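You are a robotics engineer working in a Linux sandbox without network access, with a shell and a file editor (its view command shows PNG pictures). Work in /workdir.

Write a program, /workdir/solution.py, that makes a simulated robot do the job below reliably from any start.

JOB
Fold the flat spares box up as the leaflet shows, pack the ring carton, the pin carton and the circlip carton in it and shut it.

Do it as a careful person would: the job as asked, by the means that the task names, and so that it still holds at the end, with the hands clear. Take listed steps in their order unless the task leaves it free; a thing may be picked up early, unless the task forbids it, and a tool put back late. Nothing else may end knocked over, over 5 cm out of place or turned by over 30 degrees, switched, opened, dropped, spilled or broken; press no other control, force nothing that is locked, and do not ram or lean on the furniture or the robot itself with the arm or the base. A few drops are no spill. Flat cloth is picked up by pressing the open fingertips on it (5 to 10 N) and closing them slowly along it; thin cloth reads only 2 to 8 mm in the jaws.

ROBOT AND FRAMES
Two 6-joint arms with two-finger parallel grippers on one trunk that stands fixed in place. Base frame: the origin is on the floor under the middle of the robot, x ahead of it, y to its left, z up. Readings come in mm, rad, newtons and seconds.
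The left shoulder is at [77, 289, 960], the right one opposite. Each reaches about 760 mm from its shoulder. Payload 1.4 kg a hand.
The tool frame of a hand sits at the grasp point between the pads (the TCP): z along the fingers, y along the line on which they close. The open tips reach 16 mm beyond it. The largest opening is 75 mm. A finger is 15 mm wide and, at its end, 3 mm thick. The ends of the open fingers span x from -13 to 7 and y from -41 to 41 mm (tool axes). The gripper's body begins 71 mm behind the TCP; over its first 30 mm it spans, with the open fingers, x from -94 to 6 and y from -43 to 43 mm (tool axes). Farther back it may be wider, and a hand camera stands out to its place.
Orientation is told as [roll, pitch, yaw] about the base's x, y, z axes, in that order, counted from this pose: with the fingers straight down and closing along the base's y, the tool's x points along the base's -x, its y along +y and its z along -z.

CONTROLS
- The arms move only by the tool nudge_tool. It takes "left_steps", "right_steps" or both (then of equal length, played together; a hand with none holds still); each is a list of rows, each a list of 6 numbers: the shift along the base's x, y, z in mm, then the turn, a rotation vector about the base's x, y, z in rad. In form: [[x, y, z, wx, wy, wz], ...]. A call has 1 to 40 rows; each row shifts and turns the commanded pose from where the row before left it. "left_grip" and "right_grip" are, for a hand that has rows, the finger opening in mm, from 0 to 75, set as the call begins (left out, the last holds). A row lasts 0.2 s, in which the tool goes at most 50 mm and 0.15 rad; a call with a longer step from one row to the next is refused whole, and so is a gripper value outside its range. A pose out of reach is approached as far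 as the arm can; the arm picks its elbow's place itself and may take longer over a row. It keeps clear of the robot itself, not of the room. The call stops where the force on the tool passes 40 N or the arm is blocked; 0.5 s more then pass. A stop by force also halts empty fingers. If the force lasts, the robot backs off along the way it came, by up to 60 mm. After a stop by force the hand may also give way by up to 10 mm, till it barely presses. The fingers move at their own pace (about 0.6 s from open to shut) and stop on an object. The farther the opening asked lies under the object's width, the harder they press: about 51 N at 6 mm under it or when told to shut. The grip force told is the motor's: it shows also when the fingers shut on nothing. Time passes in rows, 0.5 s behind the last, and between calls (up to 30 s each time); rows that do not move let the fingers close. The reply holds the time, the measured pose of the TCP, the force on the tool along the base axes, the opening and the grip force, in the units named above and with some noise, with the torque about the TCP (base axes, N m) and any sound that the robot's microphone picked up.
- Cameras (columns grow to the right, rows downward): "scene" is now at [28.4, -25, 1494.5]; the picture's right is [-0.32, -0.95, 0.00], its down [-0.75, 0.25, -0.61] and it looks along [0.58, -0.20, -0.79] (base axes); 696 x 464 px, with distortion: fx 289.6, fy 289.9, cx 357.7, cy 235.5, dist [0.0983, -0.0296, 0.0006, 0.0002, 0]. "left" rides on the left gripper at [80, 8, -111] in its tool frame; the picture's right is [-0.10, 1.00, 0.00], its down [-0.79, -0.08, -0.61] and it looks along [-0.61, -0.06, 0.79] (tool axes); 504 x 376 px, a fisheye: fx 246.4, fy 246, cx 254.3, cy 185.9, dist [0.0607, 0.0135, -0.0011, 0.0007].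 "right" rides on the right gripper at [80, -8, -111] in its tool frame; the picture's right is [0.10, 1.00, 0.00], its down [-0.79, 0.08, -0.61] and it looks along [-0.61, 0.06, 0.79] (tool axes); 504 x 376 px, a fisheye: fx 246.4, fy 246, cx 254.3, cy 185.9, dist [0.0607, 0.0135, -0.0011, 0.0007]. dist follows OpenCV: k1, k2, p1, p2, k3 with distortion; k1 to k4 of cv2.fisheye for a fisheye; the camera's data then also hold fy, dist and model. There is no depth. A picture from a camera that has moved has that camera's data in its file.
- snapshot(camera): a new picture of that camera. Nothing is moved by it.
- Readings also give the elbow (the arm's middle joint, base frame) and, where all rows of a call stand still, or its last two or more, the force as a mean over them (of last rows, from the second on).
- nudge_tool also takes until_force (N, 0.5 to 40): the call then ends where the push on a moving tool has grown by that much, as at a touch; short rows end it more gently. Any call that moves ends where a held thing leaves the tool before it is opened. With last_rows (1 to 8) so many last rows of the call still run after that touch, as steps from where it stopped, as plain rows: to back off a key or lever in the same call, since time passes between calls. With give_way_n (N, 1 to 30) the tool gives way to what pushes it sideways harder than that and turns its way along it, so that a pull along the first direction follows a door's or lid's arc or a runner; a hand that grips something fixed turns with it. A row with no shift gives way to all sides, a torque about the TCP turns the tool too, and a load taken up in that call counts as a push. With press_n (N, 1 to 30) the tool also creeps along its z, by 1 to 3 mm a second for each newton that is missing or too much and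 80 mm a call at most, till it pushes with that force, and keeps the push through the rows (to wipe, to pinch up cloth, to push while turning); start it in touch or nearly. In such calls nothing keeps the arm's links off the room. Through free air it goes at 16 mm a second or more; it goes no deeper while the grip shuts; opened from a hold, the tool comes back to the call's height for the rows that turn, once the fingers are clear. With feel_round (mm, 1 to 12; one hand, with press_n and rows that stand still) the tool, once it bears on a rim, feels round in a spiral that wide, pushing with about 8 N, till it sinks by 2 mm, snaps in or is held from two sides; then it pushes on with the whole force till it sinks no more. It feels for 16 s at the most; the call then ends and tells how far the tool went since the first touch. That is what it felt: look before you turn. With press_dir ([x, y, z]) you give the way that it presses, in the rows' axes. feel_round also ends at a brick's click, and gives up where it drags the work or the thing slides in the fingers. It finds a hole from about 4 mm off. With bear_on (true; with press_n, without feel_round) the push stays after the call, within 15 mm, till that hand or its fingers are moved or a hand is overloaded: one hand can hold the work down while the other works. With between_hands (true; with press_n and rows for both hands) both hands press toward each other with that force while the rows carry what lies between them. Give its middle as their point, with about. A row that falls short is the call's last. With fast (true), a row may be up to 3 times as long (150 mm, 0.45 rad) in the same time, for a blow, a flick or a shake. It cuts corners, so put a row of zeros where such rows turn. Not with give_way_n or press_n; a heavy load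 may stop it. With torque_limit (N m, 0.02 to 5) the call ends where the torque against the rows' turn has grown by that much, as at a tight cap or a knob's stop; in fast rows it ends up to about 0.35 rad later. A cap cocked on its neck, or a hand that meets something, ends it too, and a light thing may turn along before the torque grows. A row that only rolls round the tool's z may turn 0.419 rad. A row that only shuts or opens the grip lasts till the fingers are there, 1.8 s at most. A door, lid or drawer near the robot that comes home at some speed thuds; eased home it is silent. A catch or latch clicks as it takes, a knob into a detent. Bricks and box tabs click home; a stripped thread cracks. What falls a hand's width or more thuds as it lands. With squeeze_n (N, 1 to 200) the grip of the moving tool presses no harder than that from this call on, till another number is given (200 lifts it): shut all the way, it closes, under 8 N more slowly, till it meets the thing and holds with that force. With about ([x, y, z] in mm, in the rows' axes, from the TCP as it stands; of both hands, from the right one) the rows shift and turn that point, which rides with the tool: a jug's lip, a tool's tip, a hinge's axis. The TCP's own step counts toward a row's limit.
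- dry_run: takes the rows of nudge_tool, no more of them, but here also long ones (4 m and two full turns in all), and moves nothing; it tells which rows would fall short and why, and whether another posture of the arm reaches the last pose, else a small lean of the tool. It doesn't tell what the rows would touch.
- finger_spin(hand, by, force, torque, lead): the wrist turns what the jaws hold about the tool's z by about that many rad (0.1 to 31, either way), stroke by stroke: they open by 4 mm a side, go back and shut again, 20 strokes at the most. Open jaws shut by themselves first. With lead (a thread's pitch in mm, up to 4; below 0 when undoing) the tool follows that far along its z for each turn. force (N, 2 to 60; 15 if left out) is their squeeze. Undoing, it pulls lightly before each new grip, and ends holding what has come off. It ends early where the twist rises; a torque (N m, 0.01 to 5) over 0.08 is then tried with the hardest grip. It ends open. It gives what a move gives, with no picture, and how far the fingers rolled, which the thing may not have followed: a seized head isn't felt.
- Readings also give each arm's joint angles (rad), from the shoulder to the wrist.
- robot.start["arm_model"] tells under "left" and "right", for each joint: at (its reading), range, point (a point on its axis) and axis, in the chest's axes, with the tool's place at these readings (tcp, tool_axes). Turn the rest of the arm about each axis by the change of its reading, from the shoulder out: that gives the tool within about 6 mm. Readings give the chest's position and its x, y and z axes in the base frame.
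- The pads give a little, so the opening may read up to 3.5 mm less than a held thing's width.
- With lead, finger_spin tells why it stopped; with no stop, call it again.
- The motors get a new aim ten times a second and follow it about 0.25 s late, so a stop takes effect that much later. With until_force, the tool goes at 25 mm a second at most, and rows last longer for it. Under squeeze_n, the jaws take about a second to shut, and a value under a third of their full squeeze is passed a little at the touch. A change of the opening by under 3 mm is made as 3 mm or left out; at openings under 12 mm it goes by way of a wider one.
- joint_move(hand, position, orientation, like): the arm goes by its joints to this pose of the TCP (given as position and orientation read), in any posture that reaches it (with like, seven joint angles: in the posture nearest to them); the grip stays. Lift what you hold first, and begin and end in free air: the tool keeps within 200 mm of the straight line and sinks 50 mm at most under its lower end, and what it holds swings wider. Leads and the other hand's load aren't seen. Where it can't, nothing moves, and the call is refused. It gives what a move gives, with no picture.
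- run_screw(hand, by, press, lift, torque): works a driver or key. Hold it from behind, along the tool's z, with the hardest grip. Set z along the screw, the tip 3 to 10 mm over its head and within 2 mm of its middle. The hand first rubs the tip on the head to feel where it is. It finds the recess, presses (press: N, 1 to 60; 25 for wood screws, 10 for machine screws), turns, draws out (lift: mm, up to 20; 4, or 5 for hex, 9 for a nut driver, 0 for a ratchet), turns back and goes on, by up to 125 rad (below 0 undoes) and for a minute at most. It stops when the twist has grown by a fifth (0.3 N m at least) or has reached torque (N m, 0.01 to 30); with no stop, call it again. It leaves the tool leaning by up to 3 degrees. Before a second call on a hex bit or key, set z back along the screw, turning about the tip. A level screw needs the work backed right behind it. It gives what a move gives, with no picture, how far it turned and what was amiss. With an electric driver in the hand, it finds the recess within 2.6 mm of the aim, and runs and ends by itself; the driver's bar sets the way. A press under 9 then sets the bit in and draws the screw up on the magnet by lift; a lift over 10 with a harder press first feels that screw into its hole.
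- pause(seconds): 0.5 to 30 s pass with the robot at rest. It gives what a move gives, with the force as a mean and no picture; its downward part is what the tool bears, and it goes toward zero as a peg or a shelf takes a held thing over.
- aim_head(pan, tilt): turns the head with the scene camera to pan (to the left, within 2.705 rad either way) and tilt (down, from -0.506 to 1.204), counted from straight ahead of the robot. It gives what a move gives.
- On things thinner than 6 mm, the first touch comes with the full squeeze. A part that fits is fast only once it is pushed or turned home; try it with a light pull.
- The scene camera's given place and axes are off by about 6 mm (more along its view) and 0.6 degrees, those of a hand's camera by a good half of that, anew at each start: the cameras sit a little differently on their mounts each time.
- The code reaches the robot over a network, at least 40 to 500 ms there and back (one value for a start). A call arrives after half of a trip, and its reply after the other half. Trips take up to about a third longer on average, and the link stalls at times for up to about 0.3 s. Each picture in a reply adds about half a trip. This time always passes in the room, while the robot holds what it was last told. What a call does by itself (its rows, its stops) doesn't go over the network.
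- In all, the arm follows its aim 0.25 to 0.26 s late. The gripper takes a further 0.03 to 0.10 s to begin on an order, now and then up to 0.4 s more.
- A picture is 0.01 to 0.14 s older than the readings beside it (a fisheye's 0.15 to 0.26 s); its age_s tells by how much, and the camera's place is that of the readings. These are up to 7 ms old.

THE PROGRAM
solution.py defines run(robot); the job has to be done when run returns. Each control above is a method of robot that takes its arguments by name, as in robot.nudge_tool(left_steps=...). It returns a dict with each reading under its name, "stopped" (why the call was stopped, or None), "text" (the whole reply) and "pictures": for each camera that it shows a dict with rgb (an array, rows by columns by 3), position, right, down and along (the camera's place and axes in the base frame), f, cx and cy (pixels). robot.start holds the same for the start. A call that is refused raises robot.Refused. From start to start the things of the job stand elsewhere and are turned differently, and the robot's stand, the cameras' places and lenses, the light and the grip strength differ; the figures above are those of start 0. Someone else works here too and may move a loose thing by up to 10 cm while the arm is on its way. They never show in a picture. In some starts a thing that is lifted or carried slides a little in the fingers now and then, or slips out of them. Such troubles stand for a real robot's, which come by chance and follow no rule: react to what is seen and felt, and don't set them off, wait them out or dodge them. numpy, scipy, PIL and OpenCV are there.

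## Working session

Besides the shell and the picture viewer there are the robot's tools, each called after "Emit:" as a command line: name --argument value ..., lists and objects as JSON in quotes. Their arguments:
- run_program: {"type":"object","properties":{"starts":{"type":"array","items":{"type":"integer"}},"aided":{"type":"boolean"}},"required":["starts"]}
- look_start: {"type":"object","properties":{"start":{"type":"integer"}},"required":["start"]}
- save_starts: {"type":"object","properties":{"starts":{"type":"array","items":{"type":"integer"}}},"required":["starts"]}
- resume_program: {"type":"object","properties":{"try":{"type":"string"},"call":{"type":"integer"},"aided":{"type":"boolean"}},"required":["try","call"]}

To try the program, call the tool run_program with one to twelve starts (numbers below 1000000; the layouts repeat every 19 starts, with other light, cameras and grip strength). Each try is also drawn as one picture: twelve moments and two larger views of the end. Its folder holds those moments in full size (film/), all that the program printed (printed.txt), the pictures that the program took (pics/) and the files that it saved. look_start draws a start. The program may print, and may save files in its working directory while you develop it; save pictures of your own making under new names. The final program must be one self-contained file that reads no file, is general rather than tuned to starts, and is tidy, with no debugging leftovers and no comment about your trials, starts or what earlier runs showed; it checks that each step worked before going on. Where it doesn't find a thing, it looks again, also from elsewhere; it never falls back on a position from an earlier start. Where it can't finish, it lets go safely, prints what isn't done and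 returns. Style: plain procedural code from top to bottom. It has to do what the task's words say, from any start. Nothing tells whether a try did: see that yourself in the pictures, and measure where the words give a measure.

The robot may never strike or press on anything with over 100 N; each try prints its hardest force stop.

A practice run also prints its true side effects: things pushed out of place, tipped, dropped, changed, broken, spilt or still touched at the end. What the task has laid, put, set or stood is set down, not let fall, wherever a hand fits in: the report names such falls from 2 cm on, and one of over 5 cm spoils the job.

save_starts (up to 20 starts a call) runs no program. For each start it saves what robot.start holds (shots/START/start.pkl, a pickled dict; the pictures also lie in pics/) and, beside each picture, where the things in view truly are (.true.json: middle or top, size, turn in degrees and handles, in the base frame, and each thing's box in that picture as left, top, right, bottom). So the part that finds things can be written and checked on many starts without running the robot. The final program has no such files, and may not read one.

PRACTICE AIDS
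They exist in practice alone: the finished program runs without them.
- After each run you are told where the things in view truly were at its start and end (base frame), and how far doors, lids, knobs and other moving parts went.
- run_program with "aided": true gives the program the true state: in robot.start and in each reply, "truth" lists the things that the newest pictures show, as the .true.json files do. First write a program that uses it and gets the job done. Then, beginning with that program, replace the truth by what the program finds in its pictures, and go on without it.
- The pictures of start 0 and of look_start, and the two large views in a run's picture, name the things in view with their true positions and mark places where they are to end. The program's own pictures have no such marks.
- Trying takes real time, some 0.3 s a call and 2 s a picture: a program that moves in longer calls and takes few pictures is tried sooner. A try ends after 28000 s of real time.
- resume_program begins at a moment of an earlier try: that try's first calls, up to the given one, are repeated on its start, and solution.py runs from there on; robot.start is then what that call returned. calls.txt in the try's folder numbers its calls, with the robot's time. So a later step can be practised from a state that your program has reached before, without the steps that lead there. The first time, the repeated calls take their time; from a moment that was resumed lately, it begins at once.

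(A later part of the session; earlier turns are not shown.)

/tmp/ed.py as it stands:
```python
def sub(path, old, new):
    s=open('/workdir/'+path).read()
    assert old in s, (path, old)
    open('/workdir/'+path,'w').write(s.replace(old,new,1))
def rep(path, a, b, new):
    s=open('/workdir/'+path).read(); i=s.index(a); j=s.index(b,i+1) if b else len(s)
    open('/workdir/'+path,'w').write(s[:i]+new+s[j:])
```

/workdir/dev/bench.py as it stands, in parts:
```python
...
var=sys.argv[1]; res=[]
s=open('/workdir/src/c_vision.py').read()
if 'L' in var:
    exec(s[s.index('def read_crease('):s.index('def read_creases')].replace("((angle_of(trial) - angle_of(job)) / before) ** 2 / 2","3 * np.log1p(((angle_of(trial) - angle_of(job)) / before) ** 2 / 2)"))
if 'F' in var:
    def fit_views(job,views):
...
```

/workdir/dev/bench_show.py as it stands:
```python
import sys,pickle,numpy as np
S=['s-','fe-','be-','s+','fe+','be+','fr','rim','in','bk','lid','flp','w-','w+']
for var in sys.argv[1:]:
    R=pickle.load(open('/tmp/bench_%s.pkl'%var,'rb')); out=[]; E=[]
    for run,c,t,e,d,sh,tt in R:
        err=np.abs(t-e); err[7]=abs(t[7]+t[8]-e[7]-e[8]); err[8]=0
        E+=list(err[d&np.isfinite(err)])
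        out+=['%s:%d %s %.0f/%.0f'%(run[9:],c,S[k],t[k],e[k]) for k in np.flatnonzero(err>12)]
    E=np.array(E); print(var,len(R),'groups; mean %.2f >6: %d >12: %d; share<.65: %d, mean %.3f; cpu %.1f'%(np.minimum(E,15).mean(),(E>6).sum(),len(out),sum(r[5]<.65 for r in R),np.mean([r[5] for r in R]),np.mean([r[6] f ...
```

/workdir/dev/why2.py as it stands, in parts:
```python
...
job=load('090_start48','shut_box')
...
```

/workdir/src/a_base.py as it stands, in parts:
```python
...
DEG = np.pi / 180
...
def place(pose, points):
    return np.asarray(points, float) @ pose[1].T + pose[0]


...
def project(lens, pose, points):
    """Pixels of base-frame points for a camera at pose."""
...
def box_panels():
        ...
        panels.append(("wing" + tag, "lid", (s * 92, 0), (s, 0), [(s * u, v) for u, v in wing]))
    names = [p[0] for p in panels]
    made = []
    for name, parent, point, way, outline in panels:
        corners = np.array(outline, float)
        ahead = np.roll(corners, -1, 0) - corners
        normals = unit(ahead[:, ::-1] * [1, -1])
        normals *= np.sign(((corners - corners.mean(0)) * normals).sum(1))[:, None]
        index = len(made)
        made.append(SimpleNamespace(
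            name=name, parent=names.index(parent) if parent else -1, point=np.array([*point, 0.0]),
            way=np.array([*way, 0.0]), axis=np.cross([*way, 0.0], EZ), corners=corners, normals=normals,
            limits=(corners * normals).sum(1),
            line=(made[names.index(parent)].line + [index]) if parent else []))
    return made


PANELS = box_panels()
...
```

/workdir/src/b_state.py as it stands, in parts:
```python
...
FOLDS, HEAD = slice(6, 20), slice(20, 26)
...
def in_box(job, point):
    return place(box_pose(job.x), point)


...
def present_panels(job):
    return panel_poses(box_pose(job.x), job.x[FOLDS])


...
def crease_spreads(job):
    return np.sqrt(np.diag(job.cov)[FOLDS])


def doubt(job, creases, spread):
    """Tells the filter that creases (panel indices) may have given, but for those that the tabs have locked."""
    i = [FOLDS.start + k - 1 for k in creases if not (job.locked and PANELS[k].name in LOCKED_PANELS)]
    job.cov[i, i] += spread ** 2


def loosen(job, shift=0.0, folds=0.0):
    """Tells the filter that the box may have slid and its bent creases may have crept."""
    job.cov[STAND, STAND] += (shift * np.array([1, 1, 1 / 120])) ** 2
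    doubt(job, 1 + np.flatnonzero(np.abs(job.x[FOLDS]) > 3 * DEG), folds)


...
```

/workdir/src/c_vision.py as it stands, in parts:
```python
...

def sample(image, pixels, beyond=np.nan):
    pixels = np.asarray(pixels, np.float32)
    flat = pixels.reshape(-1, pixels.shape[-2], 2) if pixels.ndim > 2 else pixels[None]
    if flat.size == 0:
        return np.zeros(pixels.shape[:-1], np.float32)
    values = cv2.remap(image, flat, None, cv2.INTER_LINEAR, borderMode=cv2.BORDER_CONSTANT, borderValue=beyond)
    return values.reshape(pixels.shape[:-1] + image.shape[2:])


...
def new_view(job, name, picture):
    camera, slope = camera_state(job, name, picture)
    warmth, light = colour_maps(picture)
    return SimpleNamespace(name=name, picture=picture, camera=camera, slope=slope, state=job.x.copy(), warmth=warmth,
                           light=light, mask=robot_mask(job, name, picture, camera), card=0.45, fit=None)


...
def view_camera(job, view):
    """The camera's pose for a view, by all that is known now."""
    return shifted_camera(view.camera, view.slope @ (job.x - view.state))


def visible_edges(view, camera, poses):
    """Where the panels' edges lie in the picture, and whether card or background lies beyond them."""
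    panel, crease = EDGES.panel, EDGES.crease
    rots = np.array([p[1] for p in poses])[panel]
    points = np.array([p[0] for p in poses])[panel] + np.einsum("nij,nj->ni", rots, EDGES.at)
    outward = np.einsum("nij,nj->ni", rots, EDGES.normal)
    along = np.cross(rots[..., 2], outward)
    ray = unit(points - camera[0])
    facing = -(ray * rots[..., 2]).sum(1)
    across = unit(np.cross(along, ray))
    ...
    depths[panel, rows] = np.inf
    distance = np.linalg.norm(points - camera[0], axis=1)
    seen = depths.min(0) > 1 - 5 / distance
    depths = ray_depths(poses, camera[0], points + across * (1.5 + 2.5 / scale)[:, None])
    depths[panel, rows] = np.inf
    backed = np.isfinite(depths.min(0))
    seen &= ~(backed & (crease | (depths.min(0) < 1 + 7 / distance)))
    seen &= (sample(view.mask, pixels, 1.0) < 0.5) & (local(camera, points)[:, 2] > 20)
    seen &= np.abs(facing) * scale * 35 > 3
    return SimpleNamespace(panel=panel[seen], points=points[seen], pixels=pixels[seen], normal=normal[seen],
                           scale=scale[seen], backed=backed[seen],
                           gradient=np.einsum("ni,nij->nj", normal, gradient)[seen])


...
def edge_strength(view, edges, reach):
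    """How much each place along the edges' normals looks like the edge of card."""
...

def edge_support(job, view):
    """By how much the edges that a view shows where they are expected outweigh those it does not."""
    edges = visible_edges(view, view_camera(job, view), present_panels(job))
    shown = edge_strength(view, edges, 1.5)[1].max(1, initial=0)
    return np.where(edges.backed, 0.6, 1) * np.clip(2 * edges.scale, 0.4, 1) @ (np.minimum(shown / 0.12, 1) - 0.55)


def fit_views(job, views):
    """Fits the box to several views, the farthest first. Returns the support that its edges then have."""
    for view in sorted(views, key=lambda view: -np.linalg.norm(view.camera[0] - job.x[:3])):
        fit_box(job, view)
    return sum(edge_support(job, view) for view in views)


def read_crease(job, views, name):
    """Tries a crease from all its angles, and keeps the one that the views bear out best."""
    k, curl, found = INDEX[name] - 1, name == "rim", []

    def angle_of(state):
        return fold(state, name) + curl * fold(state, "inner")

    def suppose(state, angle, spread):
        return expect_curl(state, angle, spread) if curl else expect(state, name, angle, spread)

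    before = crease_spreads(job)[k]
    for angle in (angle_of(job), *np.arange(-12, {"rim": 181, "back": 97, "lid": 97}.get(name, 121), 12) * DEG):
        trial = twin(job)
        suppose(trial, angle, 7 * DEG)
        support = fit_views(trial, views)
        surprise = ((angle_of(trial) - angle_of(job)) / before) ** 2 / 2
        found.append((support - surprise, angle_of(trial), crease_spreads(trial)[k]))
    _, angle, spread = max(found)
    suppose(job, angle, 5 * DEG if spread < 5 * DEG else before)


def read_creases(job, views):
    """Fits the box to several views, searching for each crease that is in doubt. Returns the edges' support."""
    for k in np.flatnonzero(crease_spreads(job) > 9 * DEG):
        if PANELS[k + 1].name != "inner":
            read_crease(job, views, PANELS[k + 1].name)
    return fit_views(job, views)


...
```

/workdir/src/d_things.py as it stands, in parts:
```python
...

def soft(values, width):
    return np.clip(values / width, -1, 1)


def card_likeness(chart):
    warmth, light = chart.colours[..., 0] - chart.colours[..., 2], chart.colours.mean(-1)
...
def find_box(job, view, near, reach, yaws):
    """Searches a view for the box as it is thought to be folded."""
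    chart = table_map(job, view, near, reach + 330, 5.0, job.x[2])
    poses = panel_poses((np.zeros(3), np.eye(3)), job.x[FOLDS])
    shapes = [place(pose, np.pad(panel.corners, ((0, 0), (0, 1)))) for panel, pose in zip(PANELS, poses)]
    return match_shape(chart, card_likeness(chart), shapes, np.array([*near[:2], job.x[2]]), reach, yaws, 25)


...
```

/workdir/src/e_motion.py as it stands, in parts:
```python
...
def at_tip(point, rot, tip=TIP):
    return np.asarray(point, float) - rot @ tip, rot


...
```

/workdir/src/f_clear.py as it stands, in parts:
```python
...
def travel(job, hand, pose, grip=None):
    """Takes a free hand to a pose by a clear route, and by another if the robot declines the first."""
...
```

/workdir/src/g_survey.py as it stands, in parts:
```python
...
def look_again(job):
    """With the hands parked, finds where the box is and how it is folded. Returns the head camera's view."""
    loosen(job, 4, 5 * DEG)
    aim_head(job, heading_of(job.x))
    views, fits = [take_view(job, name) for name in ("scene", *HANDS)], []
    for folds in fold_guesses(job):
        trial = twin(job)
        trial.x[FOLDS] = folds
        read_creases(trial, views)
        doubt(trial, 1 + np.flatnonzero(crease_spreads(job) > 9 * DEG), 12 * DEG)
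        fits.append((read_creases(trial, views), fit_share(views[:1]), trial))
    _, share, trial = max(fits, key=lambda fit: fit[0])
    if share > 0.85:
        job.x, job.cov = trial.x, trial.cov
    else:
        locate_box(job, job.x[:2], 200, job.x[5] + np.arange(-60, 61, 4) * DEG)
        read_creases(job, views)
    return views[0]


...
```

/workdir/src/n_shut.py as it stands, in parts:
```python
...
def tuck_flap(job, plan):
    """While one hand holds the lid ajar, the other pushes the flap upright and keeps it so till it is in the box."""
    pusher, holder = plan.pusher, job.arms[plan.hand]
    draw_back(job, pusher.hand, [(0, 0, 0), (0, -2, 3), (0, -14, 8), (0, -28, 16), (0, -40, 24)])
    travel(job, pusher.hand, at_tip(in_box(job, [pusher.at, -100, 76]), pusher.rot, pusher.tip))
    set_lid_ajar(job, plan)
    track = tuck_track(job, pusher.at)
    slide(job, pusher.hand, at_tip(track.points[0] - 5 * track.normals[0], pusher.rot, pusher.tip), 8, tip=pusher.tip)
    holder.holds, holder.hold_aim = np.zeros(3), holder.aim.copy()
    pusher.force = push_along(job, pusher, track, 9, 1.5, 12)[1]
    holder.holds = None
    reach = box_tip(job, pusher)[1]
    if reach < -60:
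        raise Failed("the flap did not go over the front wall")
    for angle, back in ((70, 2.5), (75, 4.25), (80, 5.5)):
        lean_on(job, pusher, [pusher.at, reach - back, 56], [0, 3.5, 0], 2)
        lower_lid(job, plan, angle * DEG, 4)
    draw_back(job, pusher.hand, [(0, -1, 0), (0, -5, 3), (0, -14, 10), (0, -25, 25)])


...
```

```bash
cd /workdir && python3 - <<'EOF'
exec(open('/workdir/dev/ed.py').read())
f='src/c_vision.py'
sub(f,"card=0.45, fit=None)","card=0.45, cardness=None, fit=None)")
sub(f,'def visible_edges(view, camera, poses):\n    """Where the panels\' edges lie in the picture, and whether card or background lies beyond them."""',
 'def visible_edges(view, camera, poses, narrowest=3):\n    """Where the panels\' edges lie in the picture, and whether card or background lies beyond them.\n\n    Panels that are seen so much on edge that they are under narrowest pixels wide are left out.\n    """')
sub(f,"np.abs(facing) * scale * 35 > 3","np.abs(facing) * scale * 35 >= narrowest")
rep(f,'def edge_support(','def fit_views(','''def dark_lines(view, edges):
    """By how much the picture is darker on the edges than to both sides of them, as it is on cut card."""
    across = np.arange(-2, 2.1, 0.5) + (1.5 + 1.5 * edges.scale)[:, None, None] * [[-1], [0], [1]]
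    light = sample(view.light, edges.pixels[:, None, None] + edges.normal[:, None, None] * across[..., None])
    return np.nan_to_num(np.minimum(light[:, 0], light[:, 2]) - light[:, 1]).max(1, initial=0)


def card_area(view, camera, poses):
    """The area (cm^2) within the panels' outline that has the colour of card, less the area that has not."""
    if view.cardness is None:
        view.cardness = soft(view.warmth - view.card + 0.2, 0.08) * (view.mask < 0.5)
    covered = np.zeros(view.mask.shape, np.uint8)
    for panel, pose in zip(PANELS, poses):
        cv2.fillPoly(covered, [(project(view.picture, camera, place(pose, panel.ring)) * 16).astype(np.int32)], 1, shift=4)
    return view.cardness[covered > 0].sum() * (np.linalg.norm(camera[0] - poses[0][0]) / view.picture["f"] / 10) ** 2


def support(job, view):
    """How well a view bears the box out, by the edges that it shows or lacks and by the card's area."""
    camera, poses = view_camera(job, view), present_panels(job)
    edges = visible_edges(view, camera, poses, 0)
    shown = np.minimum(np.maximum(edge_strength(view, edges, 1.5)[1].max(1, initial=0), dark_lines(view, edges)) / 0.2, 1)
    votes = np.where(edges.backed, 1.5 * shown - 0.6, 0.6 * shown - 0.45)
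    return votes @ np.clip(2 * edges.scale, 0.4, 1) + card_area(view, camera, poses) / 3


''')
sub(f,'Returns the support that its edges then have."""','Returns the support that it then has."""')
sub(f,'return sum(edge_support(job, view) for view in views)','return sum(support(job, view) for view in views)')
sub(f,'''        support = fit_views(trial, views)
        surprise = ((angle_of(trial) - angle_of(job)) / before) ** 2 / 2
        found.append((support - surprise, angle_of(trial), crease_spreads(trial)[k]))''','''        score = fit_views(trial, views) + 3 * (not found) - ((angle_of(trial) - angle_of(job)) / before) ** 2 / 8
        found.append((score, angle_of(trial), crease_spreads(trial)[k]))''')
sub(f,"searching for each crease that is in doubt. Returns the edges' support.","searching for each crease that is in doubt. Returns its support.")
sub(f,"def support(job, view)","def view_support(job, view)")
sub(f,"sum(support(job, view)","sum(view_support(job, view)")
sub(f,'''def sample(image''','''def soft(values, width):
    return np.clip(values / width, -1, 1)


def sample(image''')
sub('src/d_things.py','''def soft(values, width):
    return np.clip(values / width, -1, 1)


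''','')
sub('src/a_base.py',"            limits=(corners * normals).sum(1),\n","            limits=(corners * normals).sum(1), ring=np.pad(ring.reshape(-1, 2), ((0, 0), (0, 1))),\n")
sub('src/a_base.py',"        index = len(made)\n","        index, ring = len(made), np.linspace(corners, corners + ahead, 6, endpoint=False, axis=1)\n")
sub('src/d_things.py',"place(pose, np.pad(panel.corners, ((0, 0), (0, 1))))","place(pose, panel.ring)")
sub('src/g_survey.py',"doubt(trial, 1 + np.flatnonzero(crease_spreads(job) > 9 * DEG), 12 * DEG)","doubt(trial, 1 + np.flatnonzero((crease_spreads(job) > 9 * DEG) | (job.x[FOLDS] > 30 * DEG)), 12 * DEG)")
sub('src/n_shut.py',"    travel(job, pusher.hand, at_tip(in_box(job, [pusher.at, -100, 76]), pusher.rot, pusher.tip))\n","    travel(job, pusher.hand, at_tip(in_box(job, [pusher.at, -100, 76]), pusher.rot, pusher.tip))\n    loosen(job, 5)\n")
EOF
./build.py all && sed -i "s/^if 'L' in var:/if 0:/; s/^if 'F' in var:/if 0:/" dev/bench.py && (OMP_NUM_THREADS=1 OPENBLAS_NUM_THREADS=1 timeout 560 python3 dev/bench.py N1 '114_start12[0-4]' & OMP_NUM_THREADS=1 OPENBLAS_NUM_THREADS=1 timeout 560 python3 dev/bench.py N2 '114_start12[5-9]'; wait); python3 dev/bench_show.py N1 N2
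```

```text
N1 116 groups; mean 2.51 >6: 17 >12: 8; share<.65: 2, mean 0.882; cpu 2.6
    120:255 s+ 79/49; 121:71 fe- -1/97; 121:366 rim 74/70; 122:154 be- 0/23; 122:164 be- 0/13; 122:232 be+ 83/96; 124:635 lid 32/72; 124:635 flp 46/60
N2 127 groups; mean 2.62 >6: 17 >12: 10; share<.65: 2, mean 0.892; cpu 2.5
    125:95 be- -1/24; 125:108 be- -1/22; 125:163 be- -1/24; 125:670 bk 49/67; 125:670 lid 35/22; 125:670 flp 48/87; 125:731 flp 87/56; 126:583 bk 48/93; 126:583 lid 31/48; 127:319 rim 12/3
```

```bash
cd /workdir && ls && wc -l src/*.py && cat build.py && cat p && ls runs 2>/dev/null | tail -20
```

```text
build.py
dev
p
pic.png
pic1.png
pics
runs
shots
solution.py
src
start0
   303 src/a_base.py
   227 src/b_state.py
   298 src/c_vision.py
   159 src/d_things.py
   200 src/e_motion.py
   215 src/f_clear.py
   170 src/g_survey.py
   174 src/h_hold.py
   270 src/i_fold.py
    72 src/i_pry.py
   208 src/j_slide.py
   308 src/k_walls.py
   196 src/l_lid.py
   196 src/m_pack.py
   227 src/n_shut.py
    93 src/z_dev.py
  3316 total
#!/usr/bin/env python3
"""build.py EXPERIMENT [RUN LABEL]: joins src/*.py and a dev script into solution.py"""
import sys,glob,base64,pickle
parts=[f for f in sorted(glob.glob('/workdir/src/[a-y]_*.py'))]
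s=''.join(open(f).read() for f in parts)
if sys.argv[1]!='final':
    res='None'
    if len(sys.argv)>2:
        d=sorted(glob.glob('/workdir/runs/'+(sys.argv[2] if '_' in sys.argv[2] else '%03d_*'%int(sys.argv[2]))))[0]
        if sys.argv[3][0]=='v':
            v=[v for v in pickle.load(open(d+'/log.pkl','rb'))[1] if v[0]==int(sys.argv[3][1:])][0]
            b=pickle.dumps((v[0],v[4],'x'))
        else: b=open(f'{d}/ckpt_{sys.argv[3]}.pkl','rb').read()
        res=repr((sys.argv[4] if len(sys.argv)>4 else '',base64.b64encode(b).decode())); print('resume',d.split('/')[-1],'call',pickle.loads(b)[0])
    s+='\n\nRESUME = '+res+'\n'+open('/workdir/src/z_dev.py').read()+open('/workdir/dev/common.py').read()+'\n\n'+open(f'/workdir/dev/{sys.argv[1]}.py').read()
open('/workdir/solution.py','w').write(s.rstrip()+'\n')
compile(s,'solution.py','exec')
import os,builtins,dis,types
os.makedirs('/tmp/chk',exist_ok=True); os.chdir('/tmp/chk'); g={'__name__':'x'}; code=compile(s,'solution.py','exec'); exec(code,g)
def names(c):
    for i in dis.get_instructions(c):
        if i.opname=='LOAD_GLOBAL' and i.argval not in g and not hasattr(builtins,i.argval): print('UNDEFINED',i.argval,'in',c.co_name)
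    for k in c.co_consts:
        if isinstance(k,types.CodeType): names(k)
names(code)
#!/bin/bash
n=${1:-$(ls /workdir/runs | tail -1 | cut -c1-3)}
for d in /workdir/runs/${n}*; do echo "== $(basename $d)"; grep -v '^$' $d/out.txt | grep -E "${3:-.}" | cut -c1-${2:-230}; done
113_start96
113_start97
113_start98
114_start120
114_start121
114_start122
114_start123
114_start124
114_start125
114_start126
114_start127
114_start128
114_start129
114_start93
114_start98
115_start120
116_start120
116_start122
116_start93
117_start120
```

```bash
cd /workdir && ./build.py all && cp solution.py /tmp/sol_118.py && wc solution.py
```

```text
  3376  20757 164690 solution.py
```

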